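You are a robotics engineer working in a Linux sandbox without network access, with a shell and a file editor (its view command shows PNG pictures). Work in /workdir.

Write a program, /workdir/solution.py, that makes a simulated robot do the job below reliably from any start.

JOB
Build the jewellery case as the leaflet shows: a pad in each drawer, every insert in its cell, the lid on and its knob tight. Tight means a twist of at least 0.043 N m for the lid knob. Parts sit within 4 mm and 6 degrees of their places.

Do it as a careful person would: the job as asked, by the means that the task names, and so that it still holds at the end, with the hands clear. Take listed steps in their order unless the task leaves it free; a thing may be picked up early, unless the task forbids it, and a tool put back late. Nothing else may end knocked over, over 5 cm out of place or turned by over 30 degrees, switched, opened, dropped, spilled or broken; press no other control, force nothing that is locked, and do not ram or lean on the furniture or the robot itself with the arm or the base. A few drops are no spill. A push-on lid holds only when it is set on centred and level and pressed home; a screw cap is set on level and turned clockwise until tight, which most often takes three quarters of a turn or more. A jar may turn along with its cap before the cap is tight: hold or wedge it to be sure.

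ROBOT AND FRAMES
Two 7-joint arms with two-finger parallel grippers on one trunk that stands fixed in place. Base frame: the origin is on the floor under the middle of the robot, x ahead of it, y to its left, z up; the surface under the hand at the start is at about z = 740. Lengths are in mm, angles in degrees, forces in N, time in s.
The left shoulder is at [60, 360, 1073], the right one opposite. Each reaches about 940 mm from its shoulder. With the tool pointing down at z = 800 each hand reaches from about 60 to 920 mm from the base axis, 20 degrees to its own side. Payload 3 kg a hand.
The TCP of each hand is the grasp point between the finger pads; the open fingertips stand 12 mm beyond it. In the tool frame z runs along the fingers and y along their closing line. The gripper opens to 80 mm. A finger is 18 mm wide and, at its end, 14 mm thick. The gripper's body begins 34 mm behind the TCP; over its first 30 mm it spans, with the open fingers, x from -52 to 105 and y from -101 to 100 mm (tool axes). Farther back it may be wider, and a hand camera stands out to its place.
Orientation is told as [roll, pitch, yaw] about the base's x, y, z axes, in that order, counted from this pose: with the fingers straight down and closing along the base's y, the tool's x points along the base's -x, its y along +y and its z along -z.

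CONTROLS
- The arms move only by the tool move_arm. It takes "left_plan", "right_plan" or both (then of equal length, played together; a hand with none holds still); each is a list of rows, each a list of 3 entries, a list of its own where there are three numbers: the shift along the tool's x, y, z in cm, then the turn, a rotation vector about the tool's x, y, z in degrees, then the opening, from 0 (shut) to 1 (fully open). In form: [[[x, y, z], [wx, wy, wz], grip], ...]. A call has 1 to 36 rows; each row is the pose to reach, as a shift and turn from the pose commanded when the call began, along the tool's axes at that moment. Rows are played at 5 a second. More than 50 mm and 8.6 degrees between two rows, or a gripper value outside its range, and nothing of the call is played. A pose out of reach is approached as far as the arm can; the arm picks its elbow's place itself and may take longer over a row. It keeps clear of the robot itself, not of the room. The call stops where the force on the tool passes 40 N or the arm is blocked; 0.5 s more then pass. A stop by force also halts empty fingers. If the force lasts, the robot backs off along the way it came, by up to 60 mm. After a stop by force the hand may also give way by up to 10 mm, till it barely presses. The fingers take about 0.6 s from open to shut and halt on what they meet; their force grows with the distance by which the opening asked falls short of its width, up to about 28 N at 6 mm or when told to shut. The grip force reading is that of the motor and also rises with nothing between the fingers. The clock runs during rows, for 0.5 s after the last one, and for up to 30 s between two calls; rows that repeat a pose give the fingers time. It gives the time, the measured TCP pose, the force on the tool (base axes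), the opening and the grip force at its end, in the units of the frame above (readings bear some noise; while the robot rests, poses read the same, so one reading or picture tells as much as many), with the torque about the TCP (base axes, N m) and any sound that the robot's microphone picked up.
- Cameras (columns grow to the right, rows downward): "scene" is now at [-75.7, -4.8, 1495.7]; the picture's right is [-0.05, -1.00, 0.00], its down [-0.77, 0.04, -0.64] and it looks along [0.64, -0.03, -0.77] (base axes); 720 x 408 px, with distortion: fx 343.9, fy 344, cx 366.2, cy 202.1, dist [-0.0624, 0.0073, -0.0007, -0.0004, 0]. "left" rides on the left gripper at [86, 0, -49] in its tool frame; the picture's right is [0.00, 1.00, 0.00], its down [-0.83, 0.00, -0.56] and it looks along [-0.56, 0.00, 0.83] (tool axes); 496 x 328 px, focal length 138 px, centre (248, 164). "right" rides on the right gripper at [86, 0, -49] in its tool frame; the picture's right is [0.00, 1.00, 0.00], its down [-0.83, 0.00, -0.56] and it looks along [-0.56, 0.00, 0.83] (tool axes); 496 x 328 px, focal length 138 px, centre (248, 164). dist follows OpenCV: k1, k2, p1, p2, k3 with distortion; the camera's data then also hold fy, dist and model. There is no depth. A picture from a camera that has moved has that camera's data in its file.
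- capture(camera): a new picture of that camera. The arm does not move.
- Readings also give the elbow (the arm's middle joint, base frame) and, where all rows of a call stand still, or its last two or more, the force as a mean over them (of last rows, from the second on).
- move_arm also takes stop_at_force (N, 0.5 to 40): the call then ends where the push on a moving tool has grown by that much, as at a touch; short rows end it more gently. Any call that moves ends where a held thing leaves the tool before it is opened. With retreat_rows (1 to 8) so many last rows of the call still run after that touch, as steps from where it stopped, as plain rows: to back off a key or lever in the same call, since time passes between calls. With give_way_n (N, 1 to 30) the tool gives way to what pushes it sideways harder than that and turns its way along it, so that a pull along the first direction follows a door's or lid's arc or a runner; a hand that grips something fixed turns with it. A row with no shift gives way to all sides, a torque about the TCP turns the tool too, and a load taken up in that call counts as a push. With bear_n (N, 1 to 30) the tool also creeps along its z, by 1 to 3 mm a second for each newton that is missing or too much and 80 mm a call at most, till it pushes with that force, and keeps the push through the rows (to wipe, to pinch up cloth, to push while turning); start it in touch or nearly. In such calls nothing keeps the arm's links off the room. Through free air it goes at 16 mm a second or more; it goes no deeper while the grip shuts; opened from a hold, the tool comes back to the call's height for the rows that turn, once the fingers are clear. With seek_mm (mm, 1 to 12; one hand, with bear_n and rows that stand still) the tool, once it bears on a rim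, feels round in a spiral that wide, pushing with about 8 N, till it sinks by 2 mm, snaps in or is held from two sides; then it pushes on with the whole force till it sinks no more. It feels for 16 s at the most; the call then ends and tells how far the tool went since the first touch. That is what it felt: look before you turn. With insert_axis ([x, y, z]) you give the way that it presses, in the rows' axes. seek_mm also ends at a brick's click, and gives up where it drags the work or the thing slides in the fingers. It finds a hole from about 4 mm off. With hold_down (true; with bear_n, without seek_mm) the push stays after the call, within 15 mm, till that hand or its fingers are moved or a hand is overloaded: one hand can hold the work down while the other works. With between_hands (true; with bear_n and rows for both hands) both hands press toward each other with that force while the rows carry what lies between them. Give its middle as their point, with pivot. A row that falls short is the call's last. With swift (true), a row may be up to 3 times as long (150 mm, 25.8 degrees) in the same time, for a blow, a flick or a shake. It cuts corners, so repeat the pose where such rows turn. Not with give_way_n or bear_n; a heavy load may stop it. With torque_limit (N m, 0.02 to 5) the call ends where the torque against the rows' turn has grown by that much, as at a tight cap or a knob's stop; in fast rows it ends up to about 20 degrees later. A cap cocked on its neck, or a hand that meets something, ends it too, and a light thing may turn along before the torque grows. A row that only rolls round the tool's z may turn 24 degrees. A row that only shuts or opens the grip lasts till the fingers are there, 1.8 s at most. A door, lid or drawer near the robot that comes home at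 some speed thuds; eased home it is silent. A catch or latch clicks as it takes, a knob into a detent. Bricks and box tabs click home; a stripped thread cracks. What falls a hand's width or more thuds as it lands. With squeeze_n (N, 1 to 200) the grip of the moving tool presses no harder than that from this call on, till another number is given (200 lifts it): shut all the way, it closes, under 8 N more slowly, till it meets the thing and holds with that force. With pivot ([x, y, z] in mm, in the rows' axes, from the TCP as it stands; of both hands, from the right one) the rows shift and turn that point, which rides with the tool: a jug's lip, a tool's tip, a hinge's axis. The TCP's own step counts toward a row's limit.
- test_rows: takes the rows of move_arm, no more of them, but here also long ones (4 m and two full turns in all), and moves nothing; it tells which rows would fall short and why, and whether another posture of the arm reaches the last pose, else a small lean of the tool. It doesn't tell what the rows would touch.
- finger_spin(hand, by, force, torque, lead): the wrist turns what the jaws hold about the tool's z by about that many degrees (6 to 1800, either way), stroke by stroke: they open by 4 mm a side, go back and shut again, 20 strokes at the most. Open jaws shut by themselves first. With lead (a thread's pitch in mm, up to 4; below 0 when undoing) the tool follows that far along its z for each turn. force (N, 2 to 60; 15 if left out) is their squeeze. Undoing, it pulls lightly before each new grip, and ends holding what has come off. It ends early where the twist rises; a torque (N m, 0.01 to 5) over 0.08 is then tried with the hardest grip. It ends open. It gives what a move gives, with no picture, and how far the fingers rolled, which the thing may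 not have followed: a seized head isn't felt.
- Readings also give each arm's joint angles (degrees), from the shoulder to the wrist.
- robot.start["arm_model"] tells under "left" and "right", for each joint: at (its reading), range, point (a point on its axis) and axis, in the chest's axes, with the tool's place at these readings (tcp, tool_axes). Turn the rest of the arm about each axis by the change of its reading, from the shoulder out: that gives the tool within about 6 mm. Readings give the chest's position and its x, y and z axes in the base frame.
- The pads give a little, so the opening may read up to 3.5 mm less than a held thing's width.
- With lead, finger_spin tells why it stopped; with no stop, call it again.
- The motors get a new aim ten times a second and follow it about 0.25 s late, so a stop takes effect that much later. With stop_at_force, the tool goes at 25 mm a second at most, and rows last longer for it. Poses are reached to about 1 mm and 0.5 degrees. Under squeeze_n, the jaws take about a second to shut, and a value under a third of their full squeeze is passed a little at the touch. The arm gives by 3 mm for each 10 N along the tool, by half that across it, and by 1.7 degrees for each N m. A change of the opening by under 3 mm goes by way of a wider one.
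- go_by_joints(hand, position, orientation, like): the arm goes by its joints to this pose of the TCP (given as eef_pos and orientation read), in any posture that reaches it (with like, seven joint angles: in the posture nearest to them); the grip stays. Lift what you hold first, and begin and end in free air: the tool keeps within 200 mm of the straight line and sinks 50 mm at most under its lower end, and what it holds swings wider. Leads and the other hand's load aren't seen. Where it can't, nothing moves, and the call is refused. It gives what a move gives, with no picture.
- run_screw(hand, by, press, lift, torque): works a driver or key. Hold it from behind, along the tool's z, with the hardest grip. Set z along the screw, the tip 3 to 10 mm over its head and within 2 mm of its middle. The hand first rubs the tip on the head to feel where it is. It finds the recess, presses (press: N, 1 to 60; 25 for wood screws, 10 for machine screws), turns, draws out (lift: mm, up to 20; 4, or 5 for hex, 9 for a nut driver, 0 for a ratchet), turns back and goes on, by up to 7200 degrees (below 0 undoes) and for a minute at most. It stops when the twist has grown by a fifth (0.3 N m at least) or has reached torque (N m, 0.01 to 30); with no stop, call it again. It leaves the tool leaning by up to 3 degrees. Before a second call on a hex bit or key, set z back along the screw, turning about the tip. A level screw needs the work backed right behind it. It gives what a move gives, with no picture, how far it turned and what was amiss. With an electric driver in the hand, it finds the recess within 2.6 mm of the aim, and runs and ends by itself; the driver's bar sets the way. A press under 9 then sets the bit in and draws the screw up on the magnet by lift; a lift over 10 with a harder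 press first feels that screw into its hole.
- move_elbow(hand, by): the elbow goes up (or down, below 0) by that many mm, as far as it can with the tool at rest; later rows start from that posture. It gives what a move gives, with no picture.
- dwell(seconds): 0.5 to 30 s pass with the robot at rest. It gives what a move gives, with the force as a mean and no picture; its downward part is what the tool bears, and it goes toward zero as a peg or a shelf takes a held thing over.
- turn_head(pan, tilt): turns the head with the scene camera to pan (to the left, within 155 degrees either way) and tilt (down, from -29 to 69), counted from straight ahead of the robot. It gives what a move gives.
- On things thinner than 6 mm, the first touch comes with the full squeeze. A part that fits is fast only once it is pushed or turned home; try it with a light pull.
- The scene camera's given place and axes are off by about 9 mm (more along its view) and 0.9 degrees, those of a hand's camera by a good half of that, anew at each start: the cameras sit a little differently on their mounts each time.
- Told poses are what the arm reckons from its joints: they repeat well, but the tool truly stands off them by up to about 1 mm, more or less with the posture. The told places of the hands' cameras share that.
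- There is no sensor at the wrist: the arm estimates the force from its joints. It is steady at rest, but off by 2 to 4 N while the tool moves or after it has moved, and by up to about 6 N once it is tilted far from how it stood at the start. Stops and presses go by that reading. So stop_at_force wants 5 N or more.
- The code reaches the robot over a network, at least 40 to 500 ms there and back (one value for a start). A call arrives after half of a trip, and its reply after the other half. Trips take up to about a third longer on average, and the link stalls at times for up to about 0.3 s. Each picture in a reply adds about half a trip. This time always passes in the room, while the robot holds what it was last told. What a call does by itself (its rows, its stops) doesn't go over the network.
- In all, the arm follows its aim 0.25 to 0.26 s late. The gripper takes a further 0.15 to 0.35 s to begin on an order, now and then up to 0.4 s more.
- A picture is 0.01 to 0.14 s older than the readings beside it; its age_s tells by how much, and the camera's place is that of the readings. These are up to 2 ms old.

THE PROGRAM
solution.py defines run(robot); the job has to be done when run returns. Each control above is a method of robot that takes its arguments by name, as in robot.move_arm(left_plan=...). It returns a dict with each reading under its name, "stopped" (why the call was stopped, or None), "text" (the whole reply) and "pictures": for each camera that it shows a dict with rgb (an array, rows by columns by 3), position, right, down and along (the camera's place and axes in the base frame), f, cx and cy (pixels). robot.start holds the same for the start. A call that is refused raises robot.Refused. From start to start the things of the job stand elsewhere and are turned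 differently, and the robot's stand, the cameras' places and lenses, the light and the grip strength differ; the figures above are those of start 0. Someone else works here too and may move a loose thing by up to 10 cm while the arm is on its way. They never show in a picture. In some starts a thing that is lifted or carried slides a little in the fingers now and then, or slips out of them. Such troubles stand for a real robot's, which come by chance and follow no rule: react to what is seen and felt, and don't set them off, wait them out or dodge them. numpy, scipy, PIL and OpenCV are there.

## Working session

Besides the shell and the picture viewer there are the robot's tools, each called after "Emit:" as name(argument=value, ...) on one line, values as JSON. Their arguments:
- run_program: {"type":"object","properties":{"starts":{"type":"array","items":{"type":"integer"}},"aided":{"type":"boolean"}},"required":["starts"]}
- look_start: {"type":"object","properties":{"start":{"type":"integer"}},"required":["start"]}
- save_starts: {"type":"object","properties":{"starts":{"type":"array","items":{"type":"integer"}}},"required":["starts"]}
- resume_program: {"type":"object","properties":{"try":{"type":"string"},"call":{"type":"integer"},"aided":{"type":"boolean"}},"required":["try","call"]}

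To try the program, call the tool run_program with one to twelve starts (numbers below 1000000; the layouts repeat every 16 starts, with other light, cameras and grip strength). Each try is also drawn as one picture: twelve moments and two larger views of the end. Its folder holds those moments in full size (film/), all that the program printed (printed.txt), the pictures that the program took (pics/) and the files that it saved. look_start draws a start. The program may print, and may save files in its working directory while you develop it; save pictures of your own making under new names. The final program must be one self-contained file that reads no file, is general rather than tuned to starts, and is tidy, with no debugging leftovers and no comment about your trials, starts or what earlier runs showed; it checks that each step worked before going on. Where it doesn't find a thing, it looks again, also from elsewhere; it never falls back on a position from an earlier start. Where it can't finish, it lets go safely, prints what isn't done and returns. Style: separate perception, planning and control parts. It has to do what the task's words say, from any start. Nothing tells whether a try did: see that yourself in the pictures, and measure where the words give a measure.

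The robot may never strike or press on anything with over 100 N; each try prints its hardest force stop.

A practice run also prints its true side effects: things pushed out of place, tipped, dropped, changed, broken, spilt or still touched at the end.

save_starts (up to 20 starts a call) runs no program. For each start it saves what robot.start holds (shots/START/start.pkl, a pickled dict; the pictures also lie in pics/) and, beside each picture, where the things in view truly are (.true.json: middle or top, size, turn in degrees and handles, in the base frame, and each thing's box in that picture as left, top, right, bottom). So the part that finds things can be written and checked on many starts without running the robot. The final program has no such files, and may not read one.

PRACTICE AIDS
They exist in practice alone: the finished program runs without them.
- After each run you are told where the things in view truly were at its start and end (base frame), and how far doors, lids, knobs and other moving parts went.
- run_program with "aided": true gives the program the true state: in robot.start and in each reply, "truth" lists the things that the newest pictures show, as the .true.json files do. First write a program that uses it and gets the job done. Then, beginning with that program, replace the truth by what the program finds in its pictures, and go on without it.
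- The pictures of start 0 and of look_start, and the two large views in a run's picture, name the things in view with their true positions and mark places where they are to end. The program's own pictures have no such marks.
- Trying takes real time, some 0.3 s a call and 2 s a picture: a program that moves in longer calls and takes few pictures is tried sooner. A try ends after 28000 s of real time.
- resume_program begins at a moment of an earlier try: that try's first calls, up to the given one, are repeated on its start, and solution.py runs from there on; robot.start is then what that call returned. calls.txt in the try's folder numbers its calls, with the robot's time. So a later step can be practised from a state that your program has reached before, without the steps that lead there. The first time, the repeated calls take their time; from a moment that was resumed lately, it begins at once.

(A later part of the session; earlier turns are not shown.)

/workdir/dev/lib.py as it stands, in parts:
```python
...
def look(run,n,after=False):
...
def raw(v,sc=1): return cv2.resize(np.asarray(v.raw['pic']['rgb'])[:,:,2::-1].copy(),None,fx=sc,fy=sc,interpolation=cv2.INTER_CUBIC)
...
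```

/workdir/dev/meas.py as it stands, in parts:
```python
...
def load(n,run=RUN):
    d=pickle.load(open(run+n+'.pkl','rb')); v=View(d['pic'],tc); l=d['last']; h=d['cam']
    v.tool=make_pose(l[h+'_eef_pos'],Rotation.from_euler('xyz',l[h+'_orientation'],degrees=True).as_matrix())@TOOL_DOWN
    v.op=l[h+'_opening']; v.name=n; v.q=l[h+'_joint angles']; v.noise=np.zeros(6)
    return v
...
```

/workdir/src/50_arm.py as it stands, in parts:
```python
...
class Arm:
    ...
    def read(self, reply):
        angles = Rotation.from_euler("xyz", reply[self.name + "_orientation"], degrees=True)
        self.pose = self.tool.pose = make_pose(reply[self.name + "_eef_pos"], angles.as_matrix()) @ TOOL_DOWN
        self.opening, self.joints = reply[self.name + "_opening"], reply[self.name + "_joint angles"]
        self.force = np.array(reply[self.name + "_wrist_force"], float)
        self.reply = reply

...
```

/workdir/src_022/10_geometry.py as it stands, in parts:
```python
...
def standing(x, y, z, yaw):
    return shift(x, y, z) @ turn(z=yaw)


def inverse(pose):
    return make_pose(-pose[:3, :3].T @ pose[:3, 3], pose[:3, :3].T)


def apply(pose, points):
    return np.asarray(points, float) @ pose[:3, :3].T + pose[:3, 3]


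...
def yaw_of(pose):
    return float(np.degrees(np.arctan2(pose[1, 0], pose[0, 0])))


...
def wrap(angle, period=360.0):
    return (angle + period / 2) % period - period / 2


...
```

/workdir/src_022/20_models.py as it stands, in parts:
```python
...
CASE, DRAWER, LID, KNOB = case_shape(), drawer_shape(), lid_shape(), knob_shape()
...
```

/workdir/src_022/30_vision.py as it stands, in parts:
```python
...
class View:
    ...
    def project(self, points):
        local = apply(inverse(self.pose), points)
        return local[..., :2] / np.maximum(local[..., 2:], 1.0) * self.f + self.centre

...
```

```bash
cd /workdir && cat tmp/rw.py; grep -n "JOINTS" runs/024_start58/log.txt | awk -F'[][ ]' '$2>=505 && $2<=545' | wc -l; python - <<'EOF'
exec(open('/workdir/dev/lib.py').read())
ims=[]
for n in (121,123,124,125,126,127,128,129,130):
    v,th=look('024_start58',n)
    case=[t for t in th if t.shape is CASE][0]
    c=v.project(apply(case.pose,[(-52.8,-25,60)]))[0]
    im=raw(v); x,y=int(c[0]),int(c[1]); r=75 if n in (123,128,129,130) else 36
    im=cv2.copyMakeBorder(im,100,100,100,100,cv2.BORDER_CONSTANT)[y+100-r:y+100+r,x+100-r:x+100+r]
    ims.append(cv2.resize(im,(360,360),interpolation=cv2.INTER_CUBIC))
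    tr=v.raw['truth']; tr=tr['things'] if isinstance(tr,dict) else tr
    print(n,v.raw['call'],[(np.round(apply(inverse(case.pose),i['centre']),1).tolist(),i['tilt'],round(wrap(i['yaw']-yaw_of(case.pose),180),1)) for i in tr if 'roll' in i['name']])
cv2.imwrite('/workdir/tmp/o.png',np.vstack([np.hstack(ims[k:k+3]) for k in (0,3,6)]))
EOF
```

```text
exec(open('/workdir/dev/lib.py').read())
ims=[]
for a in sys.argv[2:]:
    run,n=a.split(':'); v,th=look(run,int(n)); im=raw(v,2)[:560,96:896].copy(); cv2.putText(im,a,(5,25),0,0.8,(0,255,255),2); ims.append(im)
c=int(sys.argv[1]); w=min(800,1920//c); sheet(ims,'/workdir/tmp/o.png',c,w,int(w*.7))
13
121 506 [([14.8, 162.1, 8.0], 0, 58.8), ([-53.8, -18.7, 47.0], 90, -0.2), ([-51.8, -40.7, 47.0], 0, 0.8)]
123 513 [([-49.8, -24.4, 91.0], 0, -0.5), ([-53.7, -18.4, 47.0], 90, -0.5), ([-51.9, -40.4, 47.0], 0, 0.5)]
124 526 [([-53.6, -29.3, 59.0], 38, -0.3), ([-54.5, -17.3, 47.0], 90, -1.3), ([-52.6, -40.3, 47.0], 0, -0.3)]
125 528 [([-53.6, -29.3, 59.0], 38, -0.3), ([-54.5, -17.3, 47.0], 90, -1.3), ([-52.6, -40.3, 47.0], 0, -0.3)]
126 530 [([-53.6, -29.3, 59.0], 38, -0.3), ([-54.5, -17.3, 47.0], 90, -1.3), ([-52.6, -40.3, 47.0], 0, -0.3)]
127 532 [([-53.6, -29.3, 59.0], 38, -0.3), ([-54.5, -17.3, 47.0], 90, -1.3), ([-52.6, -40.3, 47.0], 0, -0.3)]
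128 534 [([-53.6, -29.3, 59.0], 38, -0.3), ([-54.5, -17.3, 47.0], 90, -1.3), ([-52.6, -40.3, 47.0], 0, -0.3)]
129 536 [([-53.6, -29.3, 59.0], 38, -0.3), ([-54.5, -17.3, 47.0], 90, -1.3), ([-52.6, -40.3, 47.0], 0, -0.3)]
130 538 [([-53.6, -29.3, 59.0], 38, -0.3), ([-54.5, -17.3, 47.0], 90, -1.3), ([-52.6, -40.3, 47.0], 0, -0.3)]
```

View /workdir/tmp/o.png

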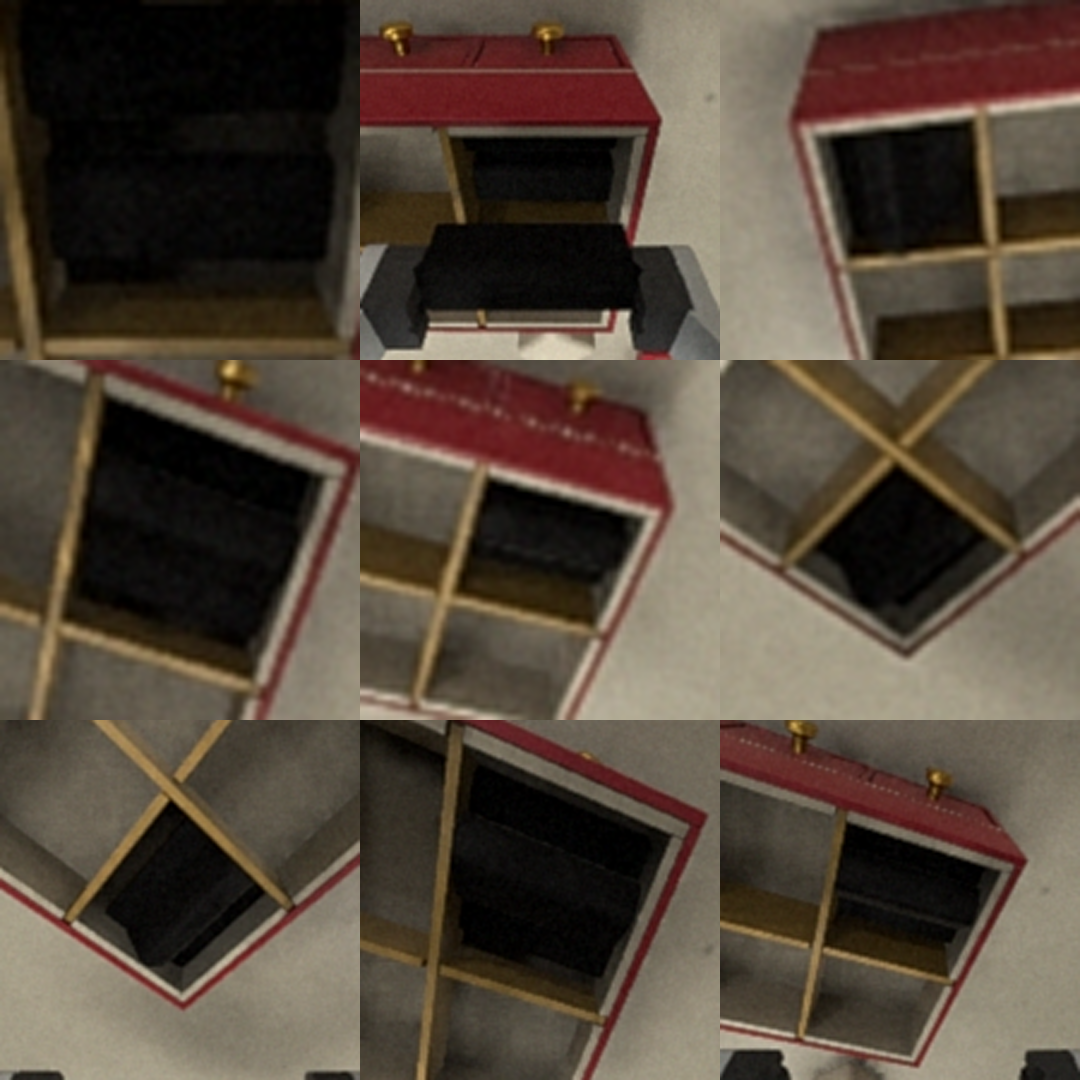

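```bash
cd /workdir && cat > tmp/rolls.py <<'EOF'
exec(open('/workdir/dev/lib.py').read())
import re
tot=0; ys=[[],[],[]]
for run in sorted(glob.glob('/workdir/runs/0[12]*_start*')):
    if not os.path.exists(run+'/log.txt'): continue
    L=open(run+'/log.txt').read()
    ex=[(int(m[1]),float(m[2])) for m in re.finditer(r'\[(\d+) \d+\] excess ring roll (\S+)',L)]
    if not ex: continue
    looks=[pickle.load(open(f,'rb')) for f in sorted(glob.glob(run+'/look*.pkl'))[60:]]
    out=[]
    for k,(c,e) in enumerate(ex):
        nxt=ex[k+1][0] if k+1<len(ex) else c+60
        for d in looks:
            if c<d['call']<nxt and d.get('truth'):
                tr=d['truth']; tr=tr['things'] if isinstance(tr,dict) else tr
                cs=[i for i in tr if i['name']=='jewellery case']
                if not cs: continue
                P=standing(*cs[0]['centre'][:2],740,cs[0]['yaw'])
                rs=[(apply(inverse(P),i['centre']),i['tilt']) for i in tr if i['name']=='ring roll']
                rs=sorted([(round(p[1],1),round(p[2]),t) for p,t in rs if abs(p[0]+53)<10 and -55<p[1]<0 and p[2]<70])
                if len(rs)>=min(k+1,3): out.append((c,e,rs)); break
    tot+=len(out)
    for k,(c,e,rs) in enumerate(out):
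        if any(t>3 or z>48 for y,z,t in rs): print(run[-12:],k,c,e,[(float(y),z,t) for y,z,t in rs])
        elif len(rs)==2 and k==1: ys[0].append(rs[0][0]); ys[1].append(rs[1][0]); ys[2].append(e)
print(tot)
for y in ys: print(np.percentile(y,[0,5,25,50,75,95,100]).round(1))
EOF
python tmp/rolls.py; grep -n "ROLL\b" src/20_models.py; sed -n 100,124p src/20_models.py
```

```text
/024_start58 1 493 -0.61 [(-41.0, 47, 0), (-19.0, 47, 90)]
/024_start58 2 522 14.08 [(-41.0, 47, 0), (-30.0, 59, 38), (-18.0, 47, 90)]
110
[-42.  -41.9 -41.1 -40.9 -40.1 -38.7 -38. ]
[-11.4 -11.  -10.1  -9.4  -9.   -8.   -7.5]
[ 0.4  0.6  0.7  0.9  1.   1.5 10.9]
126:ROLL, PILLOW = roll_shape(), pillow_shape()


def roll_shape():
    arc = [(7.25 * np.cos(a), 12.2 + 4.5 * np.sin(a)) for a in np.linspace(0, np.pi, 9)]
    section = [(-7.25, 0), (7.25, 0)] + arc
    return Shape("ring roll", [Solid([(x, y, z) for x in span(48.1) for y, z in section], "dark")], "dark")


def pillow_shape():
    size, radius = np.array([48.6, 46.3, 25.8]), 7.3
    angles = np.linspace(0, np.pi / 2, 4)
    corner = np.array([(np.cos(e) * np.cos(a), np.cos(e) * np.sin(a), np.sin(e)) for e in angles for a in angles])
    vertices = np.concatenate([(size / 2 - radius + radius * corner) * signs
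                               for signs in itertools.product((-1, 1), repeat=3)])
    return Shape("watch pillow", [Solid(np.unique(vertices.round(4), axis=0) + (0, 0, size[2] / 2), "pillow")], "pillow")


def hand_shape(opening):
    """The fingers and the gripper's body, a little larger than they are, in the tool frame."""
    outline = [(11, -2, 15), (11, 16, 15), (13, -2, -10), (13, 20, -10), (14, -2, -40), (14, 30, -40)]
    fingers = [Solid([(sign * x, side * (opening / 2 + y), z) for sign in (-1, 1) for x, y, z in outline], "hand")
               for side in (-1, 1)]
    return Shape("hand", fingers + [box((-52, 24), 210, (-100, -31), "hand")])
```

```bash
cd /workdir && grep -h "excess ring roll" runs/0[012]*/log.txt | awk '{print $NF}' | python -c "
import sys,numpy as np
a=np.sort([float(l) for l in sys.stdin]); print(len(a), a[:8], a[-12:])"; cat > dev/raw2.py <<'EOF'
import numpy as np
EXTRA = 0.0
from scipy.spatial.transform import Rotation
def run(robot):
    def show(tag):
        t = robot.capture(camera="right").get("truth") or []
        t = t["things"] if isinstance(t, dict) else t
        c = [i for i in t if i["name"] == "jewellery case"][0]
        a = np.radians(c["yaw"]); R = np.array([[np.cos(a), np.sin(a)], [-np.sin(a), np.cos(a)]])
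        print(tag, c["centre"], c["yaw"], [((R @ (np.array(i["centre"][:2]) - c["centre"][:2])).round(1).tolist(), i["centre"][2], i["tilt"]) for i in t if i["name"] == "ring roll"])
        return np.r_[R[1], 0]
    y = show("before")
    s = robot.start
    T = Rotation.from_euler("xyz", s["right_orientation"], degrees=True).as_matrix() @ np.diag([-1, 1, -1])
    d = (T.T @ y * EXTRA / 10).tolist(); z = [0, 0, 0]
    if EXTRA:
        r = robot.move_arm(right_plan=[[d, z, 0]] * 3); print("moved", (np.array(r["right_eef_pos"]) - s["right_eef_pos"]) @ y, r["right_wrist_force"])
        show("shifted")
    robot.move_arm(right_plan=[[z, z, 55.1 / 80]], squeeze_n=200)
    show("after")
    robot.move_arm(right_plan=[[[0, 0, -3], z, 55.1 / 80]])
    show("up")
EOF
cp dev/raw2.py solution.py
```

```text
121 [-0.61  0.13  0.26  0.3   0.39  0.39  0.4   0.41] [ 1.33  1.35  1.36  1.41  1.47  1.56 10.86 12.01 12.31 12.52 12.86 14.08]
```

Emit:
resume_program(try="024_start58", call=489, aided=true)

```text
start 58: the program ran to its end; ended at 1008 s after 5 calls; force stops 1, the hardest at 40 N; side effects: none; picture: runs/025_start58/film.png
truly, at the start (base frame, mm): jewellery case middle [732.0, -2.0, 774.0], turned -115.0 degrees; small drawer middle [532.0, 120.0, 755.0], turned 174.0 degrees; drawer pad middle [640.0, 159.0, 748.0], turned -86.0 degrees; small drawer middle [498.0, 267.0, 755.0], turned -99.0 degrees; drawer pad middle [669.0, 237.0, 748.0], turned 81.0 degrees; small drawer middle [463.0, 398.0, 755.0], turned -18.0 degrees; drawer pad middle [832.0, 339.0, 748.0], turned 125.0 degrees; long divider middle [601.0, 479.0, 759.0], turned -7.0 degrees; short divider middle [597.0, 448.0, 759.0], turned -7.0 degrees; short divider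 middle [593.0, 416.0, 759.0], turned -7.0 degrees; ring roll middle [562.0, -22.0, 748.0], turned -115.0 degrees; ring roll middle [478.0, -218.0, 748.0], turned 20.0 degrees; ring roll middle [465.0, -133.0, 748.0], turned -78.0 degrees; watch pillow middle [565.0, -105.0, 753.0], turned -128.0 degrees; stud pad middle [553.0, -270.0, 748.0], turned -50.0 degrees; watch pillow middle [659.0, -325.0, 753.0], turned -73.0 degrees
truly, at the end (base frame, mm): jewellery case middle [501.0, 77.0, 774.0], turned -180.0 degrees; small drawer middle [447.0, 83.0, 759.0], turned -180.0 degrees; drawer pad middle [501.0, 78.0, 754.0], turned 0.0 degrees; small drawer middle [501.0, 83.0, 759.0], turned -180.0 degrees; drawer pad middle [556.0, 79.0, 754.0], turned -180.0 degrees; small drawer middle [556.0, 84.0, 759.0], turned -180.0 degrees; drawer pad middle [447.0, 78.0, 754.0], turned -180.0 degrees; long divider middle [501.0, 77.0, 793.0], turned -180.0 degrees; short divider middle [528.0, 77.0, 793.0], turned -89.0 degrees; short divider middle [474.0, 77.0, 793.0], turned -90.0 degrees; ring roll middle [562.0, -22.0, 748.0], turned -115.0 degrees; ring roll middle [554.0, 97.0, 787.0], turned 1.0 degrees; ring roll middle [553.0, 118.0, 787.0], turned 1.0 degrees; watch pillow middle [565.0, -105.0, 753.0], turned -128.0 degrees; stud pad middle [553.0, -270.0, 748.0], turned -50.0 degrees; watch pillow middle [659.0, -325.0, 753.0], turned -73.0 degrees
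before [501.0, 77.0, 774.0] -180.0 [([-61.0, 99.0], 748.0, 0), ([-53.0, -8.0], 814.0, 0), ([-52.0, -41.0], 787.0, 0)]
after [501.0, 77.0, 774.0] -180.0 [([-61.0, 99.0], 748.0, 0), ([-53.0, -20.0], 787.0, 90), ([-52.0, -41.0], 787.0, 0)]
up [501.0, 77.0, 774.0] -180.0 [([-61.0, 99.0], 748.0, 0), ([-53.0, -20.0], 787.0, 90), ([-52.0, -41.0], 787.0, 0)]
```

```bash
cd /workdir && sed -i 's/^EXTRA = .*/EXTRA = -1.3/' dev/raw2.py && cp dev/raw2.py solution.py
```

```text
(no output)
```

Emit:
resume_program(try="024_start58", call=489, aided=true)

```text
start 58: the program ran to its end; ended at 1010 s after 7 calls; force stops 0; side effects: none; picture: runs/026_start58/film.png
truly, at the start (base frame, mm): jewellery case middle [732.0, -2.0, 774.0], turned -115.0 degrees; small drawer middle [532.0, 120.0, 755.0], turned 174.0 degrees; drawer pad middle [640.0, 159.0, 748.0], turned -86.0 degrees; small drawer middle [498.0, 267.0, 755.0], turned -99.0 degrees; drawer pad middle [669.0, 237.0, 748.0], turned 81.0 degrees; small drawer middle [463.0, 398.0, 755.0], turned -18.0 degrees; drawer pad middle [832.0, 339.0, 748.0], turned 125.0 degrees; long divider middle [601.0, 479.0, 759.0], turned -7.0 degrees; short divider middle [597.0, 448.0, 759.0], turned -7.0 degrees; short divider middle [593.0, 416.0, 759.0], turned -7.0 degrees; ring roll middle [562.0, -22.0, 748.0], turned -115.0 degrees; ring roll middle [478.0, -218.0, 748.0], turned 20.0 degrees; ring roll middle [465.0, -133.0, 748.0], turned -78.0 degrees; watch pillow middle [565.0, -105.0, 753.0], turned -128.0 degrees; stud pad middle [553.0, -270.0, 748.0], turned -50.0 degrees; watch pillow middle [659.0, -325.0, 753.0], turned -73.0 degrees
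truly, at the end (base frame, mm): jewellery case middle [501.0, 77.0, 774.0], turned -180.0 degrees; small drawer middle [447.0, 83.0, 759.0], turned -180.0 degrees; small drawer middle [501.0, 83.0, 759.0], turned -180.0 degrees; small drawer middle [556.0, 84.0, 759.0], turned -180.0 degrees; long divider middle [501.0, 77.0, 793.0], turned -180.0 degrees; short divider middle [528.0, 77.0, 793.0], turned -89.0 degrees; short divider middle [474.0, 77.0, 793.0], turned -90.0 degrees; ring roll middle [562.0, -22.0, 748.0], turned -115.0 degrees; ring roll middle [554.0, 86.0, 787.0], turned 0.0 degrees; ring roll middle [553.0, 118.0, 787.0], turned 1.0 degrees; watch pillow middle [565.0, -105.0, 753.0], turned -128.0 degrees; stud pad middle [553.0, -270.0, 748.0], turned -50.0 degrees; watch pillow middle [659.0, -325.0, 753.0], turned -73.0 degrees; stud pad middle [756.0, -345.0, 748.0], turned 28.0 degrees; window lid middle [730.0, -188.0, 750.0], turned 3.0 degrees; lid knob middle [573.0, -439.0, 751.0], turned 88.0 degrees
before [501.0, 77.0, 774.0] -180.0 [([-61.0, 99.0], 748.0, 0), ([-53.0, -8.0], 814.0, 0), ([-52.0, -41.0], 787.0, 0)]
moved -0.8999999999999915 [0.3, 0.7, -0.1]
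shifted [501.0, 77.0, 774.0] -180.0 [([-61.0, 99.0], 748.0, 0), ([-53.0, -9.0], 814.0, 1), ([-52.0, -41.0], 787.0, 0)]
after [501.0, 77.0, 774.0] -180.0 [([-61.0, 99.0], 748.0, 0), ([-53.0, -9.0], 787.0, 0), ([-52.0, -41.0], 787.0, 0)]
up [501.0, 77.0, 774.0] -180.0 [([-61.0, 99.0], 748.0, 0), ([-53.0, -9.0], 787.0, 0), ([-52.0, -41.0], 787.0, 0)]
```

```bash
cd /workdir && cat > tmp/r2.py <<'EOF'
exec(open('/workdir/dev/lib.py').read())
for run,lo,hi in (('024_start61',485,530),('024_start66',440,480),('022_start48',690,700)):
    last=None
    for f in sorted(glob.glob(f'/workdir/runs/{run}/look*.pkl')):
        d=pickle.load(open(f,'rb'))
        if not lo<=d['call']<=hi: continue
        tr=d['truth']; tr=tr['things'] if isinstance(tr,dict) else tr
        cs=[i for i in tr if i['name']=='jewellery case']
        if not cs: continue
        P=standing(*cs[0]['centre'][:2],740,cs[0]['yaw'])
        rs=[(np.round(apply(inverse(P),i['centre'])).tolist(),i['tilt'],round(wrap(i['yaw']-cs[0]['yaw'],180))) for i in tr if i['name']=='ring roll']
        if rs!=last: print(run,f[-7:-4],d['call'],rs)
        last=rs
EOF
python tmp/r2.py; W=140 ./lg.sh 024_start61 486 585 "JOINTS\|arrive" | head -48; cat src/38_bench.py | sed -n 60,123p
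```

```text
024_start61 112 486 [([-52.0, -10.0, 47.0], 0, -1), ([-53.0, -40.0, 47.0], 0, 0), ([-233.0, 159.0, 8.0], 0, -88)]
024_start61 113 493 [([-52.0, -9.0, 47.0], 0, -1), ([-53.0, -40.0, 47.0], 0, 0), ([-53.0, -27.0, 56.0], 34, -1)]
024_start66 095 445 [([-52.0, -26.0, 56.0], 34, 2), ([-52.0, -9.0, 47.0], 0, 1), ([-52.0, -40.0, 47.0], 0, 4)]
022_start48 175 690 [([147.0, 203.0, 8.0], 0, 31), ([-52.0, -41.0, 47.0], 0, 0), ([-53.0, -9.0, 47.0], 0, 0)]
486 standing ring roll 1.00 [0. 0.48 0 0 0 0.03] v112
488 feel [0.29 0.69 -16.4] [0. 1.1 -16.9] [-0.1 -2.1 1.8] False
489 grip ring roll 47.90 48.10 20.90
489 FORCED ring roll 21 22 [587.29 3.01 820.63]
490 DROPPED ring roll [587.46 3.11 820.] 0.00
490 SETBACK the ring roll slipped out of the fingers
499 fallen 5.05 0.32 ([587.06 4.35 802.58],90.00)
507 fallen 7.29 0.12 ([586.85 1.54 804.01],90.25)
511 fallen 5.91 0.51 ([608.93 0.51 809.99],85.52)
519 fallen 10.50 0.53 ([587.97 3.38 796.58],74.23)
519 FOUND ring roll [587.97 3.38 796.58] 74.23 true ((588.00,5.00,796.00),34)
519 options 0 ()
519 room ring roll None
519 STUCK the ring roll can't be taken hold of
519 fill a stud pad (0.00,right,[645.41 -386.39 740.])
521 standing case 0.97 [0.46 -0.21 0 0 0 -0.02] v127
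523 standing stud pad 1.00 [0.05 -0.74 0 0 0 -0.12] v128
525 feel [1.35 0.22 -16.4] [1.1 -0.3 -16.7] [0.4 -0.7 2.2] False
526 grip stud pad 47.90 47.90 20.80
526 FORCED stud pad 11 31 [751.15 -193.39 752.08]
527 DROPPED stud pad [745.67 -146.66 752.5] 0.00
527 SETBACK the stud pad slipped out of the fingers
536 fallen 99.58 0.98 ([744.57 -218.15 747.9],0.00)
544 fallen 160.38 0.99 ([744.81 -218.6 747.9],0.00)
544 FOUND stud pad [744.81 -218.6 747.9] 0.00 true ((604.00,-169.00,748.00),0)
544 fill a stud pad (0.00,right,[604.07 -168. 740.])
547 standing case 0.98 [-0.28 0.39 0 0 0 0.01] v137
549 standing stud pad 1.00 [0.64 0.51 0 0 0 -0.3] v138
551 feel [-0.04 -0.52 -15.] [0. 0 -15.] [-0.2 -1.6 1.5] False
552 grip stud pad 47.90 47.90 20.80
554 TRUE stud pad tool-axes [0.06 -0.39 -0.2] yaw 0.40 tilt 0
554 measure stud pad 0.91 [0. 0 -0.15 0 0.19 0.] v139
554 measure case 0.00 [0.17 0 0 0 0 0.03] v139
556 TRUE stud pad tool-axes [-0.34 -0.59 -0.9] yaw 0.50 tilt 0
556 standing case 0.00 [0 2.4 0 0 0 -3.34] v140
556 search case ([545.29 70.03 740.])
558 feel [0 0 -25.3] [0.5 -0.3 -23.1] [-2.4 -0.6 0.8] True
560 fill a stud pad (0.00,right,[520. -85. 740.])
562 standing case 0.98 [0.47 -0.32 0 0 0 0.17] v141
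564 standing stud pad 1.00 [0 -1.82 0 0 0 -0.44] v142
566 feel [-0.39 0.37 -15.2] [-1.1 0.7 -14.8] [-1.2 -3.5 0.6] False
567 grip stud pad 47.90 47.90 20.60
569 TRUE stud pad tool-axes [-0.42 -0.67 -0.4] yaw -0.00 tilt 0
569 measure stud pad 0.93 [0. 0 -0.35 0 1.12 0.] v143
569 measure case 0.90 [-0.2 0.14 0 0 0 -0.07] v143
575 feel [0 0 -12.1] [0.6 0.9 -5.4] [-0.3 -2.2 1.6] True
576 press 8 {'seek_mm': 2.5} [557.6 96.1 825.3] [-3.5 -6.3 8.5] (right joints allow a turn about the tool's z of: [160.0, -220.0],the right 
576 short 3.20
        if share < LEAST_SUPPORT[thing.shape]:
            thing.pose = before
            return False
        if thing.shape is DRAWER:
            face_drawer(thing, [view])
        if thing.shape is PILLOW:
            thing.pose = thing.pose @ turn(z=90 * round((yaw_of(before) - yaw_of(thing.pose)) / 90))
            self.lengthwise[thing] += centre_pillow(thing, view)
            note("lengthwise", self.lengthwise[thing])
            if self.lengthwise[thing] < 0:
                thing.pose, self.lengthwise[thing] = thing.pose @ turn(z=90), -self.lengthwise[thing]
        return True

    def measure_held(self, thing, view):
        """The same for a thing in the fingers, which may have slid down or swung between them."""
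        seat, corners = thing.seat, thing.shape.vertices
        freedom = (0.05, 0.02, 6, 0.02, 5, 10 if thing.shape is LID else 0.02)
        self.measure(thing, view, freedom, (7, 4, 2.5, 1.5), inverse(seat) @ shift(z=TIP / 2))
        if np.abs(apply(thing.seat, corners) - apply(seat, corners)).max() < 1.5 and thing.shape is not LID:
            thing.seat = seat

    def patch_round(self, thing, spot, radius):
        """The part of the table that a thing can cover if its middle is within the radius of a spot."""
        radius += thing.shape.radius
        grid = Grid(np.maximum(spot[:2] - radius, WHOLE_TABLE.low), np.minimum(spot[:2] + radius, WHOLE_TABLE.high))
        return Patch(grid, self.without([thing]).things, self.ground)

    def stand_at(self, thing, pose, views):
        """Notes that a thing stands on the table, facing about as before unless the views tell otherwise."""
        thing.host, thing.pose = None, standing(*apply(pose, thing.shape.middle)[:2], TABLE_Z, yaw_of(facing(pose, thing.pose)))
        self.lengthwise[thing] = 0
        if thing.shape is DRAWER:
            face_drawer(thing, views)

    def search(self, thing, views):
        """Looks for a thing that isn't where it was. True if it is found standing on the table."""
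        found = self.patch_round(thing, thing.position, 160).find(thing.shape, views, 0.15)
        note("search", thing, [t.position for t in found])
        if found:
            self.stand_at(thing, found[0].pose, views)
        return bool(found)

    def search_fallen(self, thing, views, spot, radius):
        """Looks round a spot for a thing that may lie any way up. True if it is found."""
        guesses = [thing.pose] + [rack.pose @ seat for rack in self.all(RACK) for shape, seat in RACK_SEATS if shape is thing.shape
                                  and not any(other.host is rack and close(other.seat, seat, 8, 360) for other in self.things)]
        patch = self.patch_round(thing, spot, radius)
        if thing.shape is PILLOW:
            pose = PillowSearch(views, patch).result(0.19 if radius > 100 else 0.29)
        else:
            pose = Search(thing.shape, views, patch).result(guesses)
        if pose is not None and stands_on_table(Thing(thing.shape, pose)):
            self.stand_at(thing, pose, views)
        elif pose is not None:
            thing.pose = facing(pose, thing.pose) if thing.shape is CASE else pose
        return pose is not None

    def keep_track(self, view, apart_from):
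        """Follows the loose things in a view that have been moved since they were last seen."""
        for thing in self.loose():
            if thing is not apart_from and np.linalg.norm(thing.position[:2] - view.tool[:2, 3]) < 200:
                edges = Edges(view, thing, self.near(thing, 120)).search(3)
                if len(edges.points) > 12 and support([edges], 2.0) < 0.2:
                    self.search(thing, [view])
```

```bash
cd /workdir && ls && wc -l src/*.py dev/*.py && cat mk.sh && cat tmp/ed.py
```

```text
__pycache__
dev
lg.sh
mk.sh
pics
runs
shots
sm.sh
solution.py
src
src_015
src_018
src_019
src_021
src_022
start0
tmp
   143 src/10_geometry.py
   135 src/20_models.py
   270 src/30_vision.py
   259 src/35_find.py
   291 src/36_fallen.py
   123 src/38_bench.py
    68 src/40_reach.py
   616 src/42_plan.py
   148 src/50_arm.py
   256 src/60_build.py
   362 src/70_job.py
    56 dev/base.py
    35 dev/data.py
    90 dev/debug.py
    21 dev/e1.py
    40 dev/e2.py
    18 dev/e3.py
    20 dev/e4.py
    18 dev/e5.py
     6 dev/e6.py
    23 dev/e7.py
    21 dev/force.py
    61 dev/lib.py
    47 dev/m0.py
    76 dev/meas.py
    18 dev/raw1.py
    22 dev/raw2.py
    22 dev/vis.py
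    26 dev/x1.py
    13 dev/x2.py
  3304 total
#!/bin/bash
cd /workdir; cat src/*.py dev/debug.py $@ > solution.py; python -c "
import py_compile;py_compile.compile('solution.py',doraise=True)"; date
def sub(f,a,b,n=1):
    s=open(f).read(); assert s.count(a)>=1,(f,a); open(f,'w').write(s.replace(a,b) if n==0 else s.replace(a,b,n))
def cut(f,a,b,new):
    s=open(f).read(); i=s.index(a); j=s.index(b,i) if b else len(s); open(f,'w').write(s[:i]+new+s[j:])
G,M,V,F,B,R,P,A,C=['/workdir/src/'+n+'.py' for n in '10_geometry 20_models 30_vision 35_find 38_bench 40_reach 42_plan 50_arm 60_build'.split()]
D='/workdir/dev/debug.py'
J='/workdir/src/70_job.py'
```

```bash
cd /workdir && cat src/10_geometry.py src/20_models.py
```

```text
"""Builds the jewellery case of the leaflet with two arms and their hand cameras.

The file has five parts: geometry, the models of the parts, perception (finding and measuring
things in pictures), planning (grasps, free places, reach) and control (moves and the job's steps).
Lengths are in mm. A pose is a 4 x 4 matrix; a part's origin is the middle of its underside.
"""
import collections
import contextlib
import itertools

import cv2
import numpy as np
from scipy import ndimage
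from scipy.spatial import ConvexHull
from scipy.spatial.distance import cdist
from scipy.spatial.transform import Rotation

# ======================================================================================== geometry

TOOL_DOWN = np.diag([-1.0, 1.0, -1.0, 1.0])
UP = np.array([0.0, 0.0, 1.0])


def make_pose(position=(0, 0, 0), rotation=np.eye(3)):
    pose = np.eye(4)
    pose[:3, :3], pose[:3, 3] = rotation, position
    return pose


def shift(x=0.0, y=0.0, z=0.0):
    return make_pose((x, y, z))


def turn(x=0.0, y=0.0, z=0.0):
    """The pose of a rotation vector in degrees."""
    return make_pose(rotation=Rotation.from_rotvec(np.radians([x, y, z])).as_matrix())


def standing(x, y, z, yaw):
    return shift(x, y, z) @ turn(z=yaw)


def inverse(pose):
    return make_pose(-pose[:3, :3].T @ pose[:3, 3], pose[:3, :3].T)


def apply(pose, points):
    return np.asarray(points, float) @ pose[:3, :3].T + pose[:3, 3]


def to_vector(pose):
    """Shift (mm) and rotation vector (degrees) of a pose, as six numbers."""
    return np.r_[pose[:3, 3], np.degrees(Rotation.from_matrix(pose[:3, :3]).as_rotvec())]


def from_vector(vector):
    return shift(*vector[:3]) @ turn(*vector[3:])


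def yaw_of(pose):
    return float(np.degrees(np.arctan2(pose[1, 0], pose[0, 0])))


def tilt_of(pose):
    return float(np.degrees(np.arccos(np.clip(pose[2, 2], -1, 1))))


def wrap(angle, period=360.0):
    return (angle + period / 2) % period - period / 2


def gap(a, b):
    """Distance (mm) and angle (degrees) between two poses."""
    step = to_vector(inverse(a) @ b)
    return float(np.linalg.norm(step[:3])), float(np.linalg.norm(step[3:]))


def close(a, b, distance, angle):
    return bool(np.all(np.less(gap(a, b), (distance, angle))))


def between(a, b, share):
    return a @ from_vector(to_vector(inverse(a) @ b) * share)


def raised(pose, height):
    return shift(z=height) @ pose


class Solid:
    """A convex body of one colour."""

    def __init__(self, vertices, colour):
        self.vertices, self.colour = np.asarray(vertices, float), colour
        self.planes = np.unique(ConvexHull(self.vertices).equations.round(6), axis=0)

    def depths(self, origin, rays):
        """How far along each ray the body begins; infinite where the ray misses it."""
        rate = rays @ self.planes[:, :3].T
        rate[np.abs(rate) < 1e-12] = 1e-12
        reach = -(self.planes[:, :3] @ origin + self.planes[:, 3]) / rate
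        enter = np.where(rate < 0, reach, -np.inf).max(axis=1)
        leave = np.where(rate > 0, reach, np.inf).min(axis=1)
        return np.where((enter <= leave) & (enter > 0), enter, np.inf)


def span(extent):
    return (-extent / 2, extent / 2) if np.isscalar(extent) else extent


def box(x, y, z, colour):
    """A box; each extent is a pair of bounds or a width about zero."""
    return Solid(list(itertools.product(span(x), span(y), span(z))), colour)


def turned_body(profile, colour, sides=24):
    """A body of revolution about z from (radius, z) pairs."""
    angles = np.linspace(0, 2 * np.pi, sides, endpoint=False)
    return Solid([(r * np.cos(a), r * np.sin(a), z) for r, z in profile for a in angles], colour)


def frame(outer, inner, z, colour):
    """Four walls between an outer and an inner rectangle."""
    (ox, oy), (ix, iy) = outer, inner
    return ([box(ox, sorted((s * iy / 2, s * oy / 2)), z, colour) for s in (-1, 1)]
            + [box(sorted((s * ix / 2, s * ox / 2)), iy, z, colour) for s in (-1, 1)])



def tool_pose(position, yaw, pitch=0.0):
    """The tool pointing down and turned by yaw; a positive pitch lifts the camera's side."""
    return make_pose(position) @ turn(z=yaw) @ turn(y=pitch) @ TOOL_DOWN


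def way_up(tool):
    """The steepest direction in which open fingers come off what is between them."""
    direction = UP - tool[2, 1] * tool[:3, 1]
    return direction / np.linalg.norm(direction)


def tool_yaw(pose):
    axes = pose @ TOOL_DOWN
    return float(np.degrees(np.arctan2(axes[1, 0] - axes[0, 1], axes[0, 0] + axes[1, 1])))

# ========================================================================================== models

TABLE_Z = 740.0
TIP = 12.0              # the fingertips stand this far beyond the TCP
FULL_OPENING = 80.0


class Shape:
    """A kind of part: its solids, its main colour and the turns about z that leave it the same."""

    def __init__(self, name, solids, colour=None, symmetry=(0, 180)):
        self.name, self.solids, self.colour, self.symmetry = name, solids, colour, symmetry
        self.vertices = np.concatenate([solid.vertices for solid in solids])
        self.size = np.ptp(self.vertices, axis=0)
        self.height, self.middle = self.size[2], np.array([0, 0, self.size[2] / 2])
        self.radius = np.linalg.norm(self.vertices[:, :2], axis=1).max()


class Thing:
    """A shape at a pose. A thing with a host (a drawer, the case, a hand) rides with it."""

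    def __init__(self, shape, pose, host=None):
        self.shape, self.host, self.seat = shape, host, pose

    @property
    def pose(self):
        return self.seat if self.host is None else self.host.pose @ self.seat

    @pose.setter
    def pose(self, pose):
        self.seat = pose if self.host is None else inverse(self.host.pose) @ pose

    @property
    def position(self):
        return self.pose[:3, 3]

    @property
    def centre(self):
        return apply(self.pose, self.shape.middle)

    @property
    def carried(self):
        return self.host is not None and (self.host.shape.name == "hand" or self.host.carried)

    def ride(self, host):
        pose = self.pose
        self.host = host
        self.pose = pose

    def rides(self, other):
        return self.host is not None and (self.host is other or self.host.rides(other))


CASE_SIZE = np.array([167.8, 109.8, 68.6])
TRAY_SIZE = CASE_SIZE[:2] - 12.0
TRAY_FLOOR, SLOT_X, SLOT_WIDTH = 38.6, 26.5, 4.0
BAY_FLOOR, BAY_PITCH = 3.0, 55.0
DRAWER_SIZE, DRAWER_FLOOR = np.array([50.4, 105.8, 28.8]), 2.0
LID_TOP, STUD_TOP, LID_SKIRT = 12.6, 21.5, 9.6
KNOB_HOME, THREAD_PITCH, THREAD_LENGTH = 13.0, 0.8, 3.1


def case_shape():
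    length, width, height = CASE_SIZE
    x, y, lining = length / 2 - 3, width / 2 - 3, (TRAY_FLOOR, height - 0.9)
    solids = frame((length, width), (2 * x, 2 * y), (0, height), "red") + [box(2 * x, 2 * y, (0, TRAY_FLOOR), "cream")]
    near, far = SLOT_X - SLOT_WIDTH / 2, SLOT_X + SLOT_WIDTH / 2
    for side in (-1, 1):
        for piece in ((-x, -far), (-near, near), (far, x)):
            solids.append(box(piece, sorted((side * y, side * (y - 3))), lining, "cream"))
        for piece in ((3 - y, -SLOT_WIDTH / 2), (SLOT_WIDTH / 2, y - 3)):
            solids.append(box(sorted((side * x, side * (x - 3))), piece, lining, "cream"))
    return Shape("case", solids, "red", (0,))


def drawer_shape():
    width, length, height = DRAWER_SIZE
    inner = (width - 3.5, length - 3.5)
    solids = frame((width, length), inner, (0, height), "red") + [box(*inner, (0, DRAWER_FLOOR), "grey")]
    solids += frame(inner, (inner[0] - 0.4, inner[1] - 0.4), (DRAWER_FLOOR, 16), "grey")
    for profile in ([(3, 0), (3, 6.8)], [(5.9, 6.8), (5.9, 10.7)]):
        handle = turned_body(profile, "wood", 16).vertices
        solids.append(Solid(apply(shift(0, -length / 2, 14.7) @ turn(x=90), handle), "wood"))
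    return Shape("drawer", solids, "red", (0,))


def lid_shape():
    solids = frame((174, 117), (153.4, 96.4), (LID_TOP - 3, LID_TOP), "red")
    solids += frame((174, 117), (169, 112), (0, LID_TOP - 3), "red")
    solids += [turned_body([(7.6, 12.4), (7.6, 13.0)], "wood"),
               turned_body([(2.5, 13.0), (2.5, STUD_TOP - 2), (0.7, STUD_TOP)], "wood", 12)]
    return Shape("lid", solids, "red")


def knob_shape():
    solids = [turned_body([(6.9, 0), (6.9, 10.9)], "wood"),
              turned_body([(10.6, 10.9), (11.6, 11.9), (11.6, 21.9), (10.6, 22.9)], "wood")]
    return Shape("knob", solids, "wood", (0, 90, 180, 270))


def roll_shape():
    arc = [(7.25 * np.cos(a), 12.2 + 4.5 * np.sin(a)) for a in np.linspace(0, np.pi, 9)]
    section = [(-7.25, 0), (7.25, 0)] + arc
    return Shape("ring roll", [Solid([(x, y, z) for x in span(48.1) for y, z in section], "dark")], "dark")


def pillow_shape():
    size, radius = np.array([48.6, 46.3, 25.8]), 7.3
    angles = np.linspace(0, np.pi / 2, 4)
    corner = np.array([(np.cos(e) * np.cos(a), np.cos(e) * np.sin(a), np.sin(e)) for e in angles for a in angles])
    vertices = np.concatenate([(size / 2 - radius + radius * corner) * signs
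                               for signs in itertools.product((-1, 1), repeat=3)])
    return Shape("watch pillow", [Solid(np.unique(vertices.round(4), axis=0) + (0, 0, size[2] / 2), "pillow")], "pillow")


def hand_shape(opening):
    """The fingers and the gripper's body, a little larger than they are, in the tool frame."""
    outline = [(11, -2, 15), (11, 16, 15), (13, -2, -10), (13, 20, -10), (14, -2, -40), (14, 30, -40)]
    fingers = [Solid([(sign * x, side * (opening / 2 + y), z) for sign in (-1, 1) for x, y, z in outline], "hand")
               for side in (-1, 1)]
    return Shape("hand", fingers + [box((-52, 24), 210, (-100, -31), "hand")])


CASE, DRAWER, LID, KNOB = case_shape(), drawer_shape(), lid_shape(), knob_shape()
ROLL, PILLOW = roll_shape(), pillow_shape()
PAD = Shape("drawer pad", [box(45.0, 100.4, (0, 15.7), "dark")], "dark")
STUD_PAD = Shape("stud pad", [box(47.9, 45.7, (0, 15.8), "blue")], "blue")
LONG_DIVIDER = Shape("long divider", [box(160.0, 2.4, (0, 28), "wood")], "wood")
SHORT_DIVIDER = Shape("short divider", [box(102.3, 2.4, (0, 28), "wood")], "wood")
DIVIDERS = (LONG_DIVIDER, SHORT_DIVIDER)
RACK = Shape("rack", [box(84.4, 94.7, (0, 15), "wood")], "wood", (0,))
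RACK_SEATS = [(LONG_DIVIDER, shift(0, 32, 5)), (SHORT_DIVIDER, shift(0, 0, 5)), (SHORT_DIVIDER, shift(0, -32, 5))]
FULL_RACK = Shape("full rack", RACK.solids + [Solid(apply(seat, shape.vertices), "wood") for shape, seat in RACK_SEATS],
                  "wood", (0,))
```

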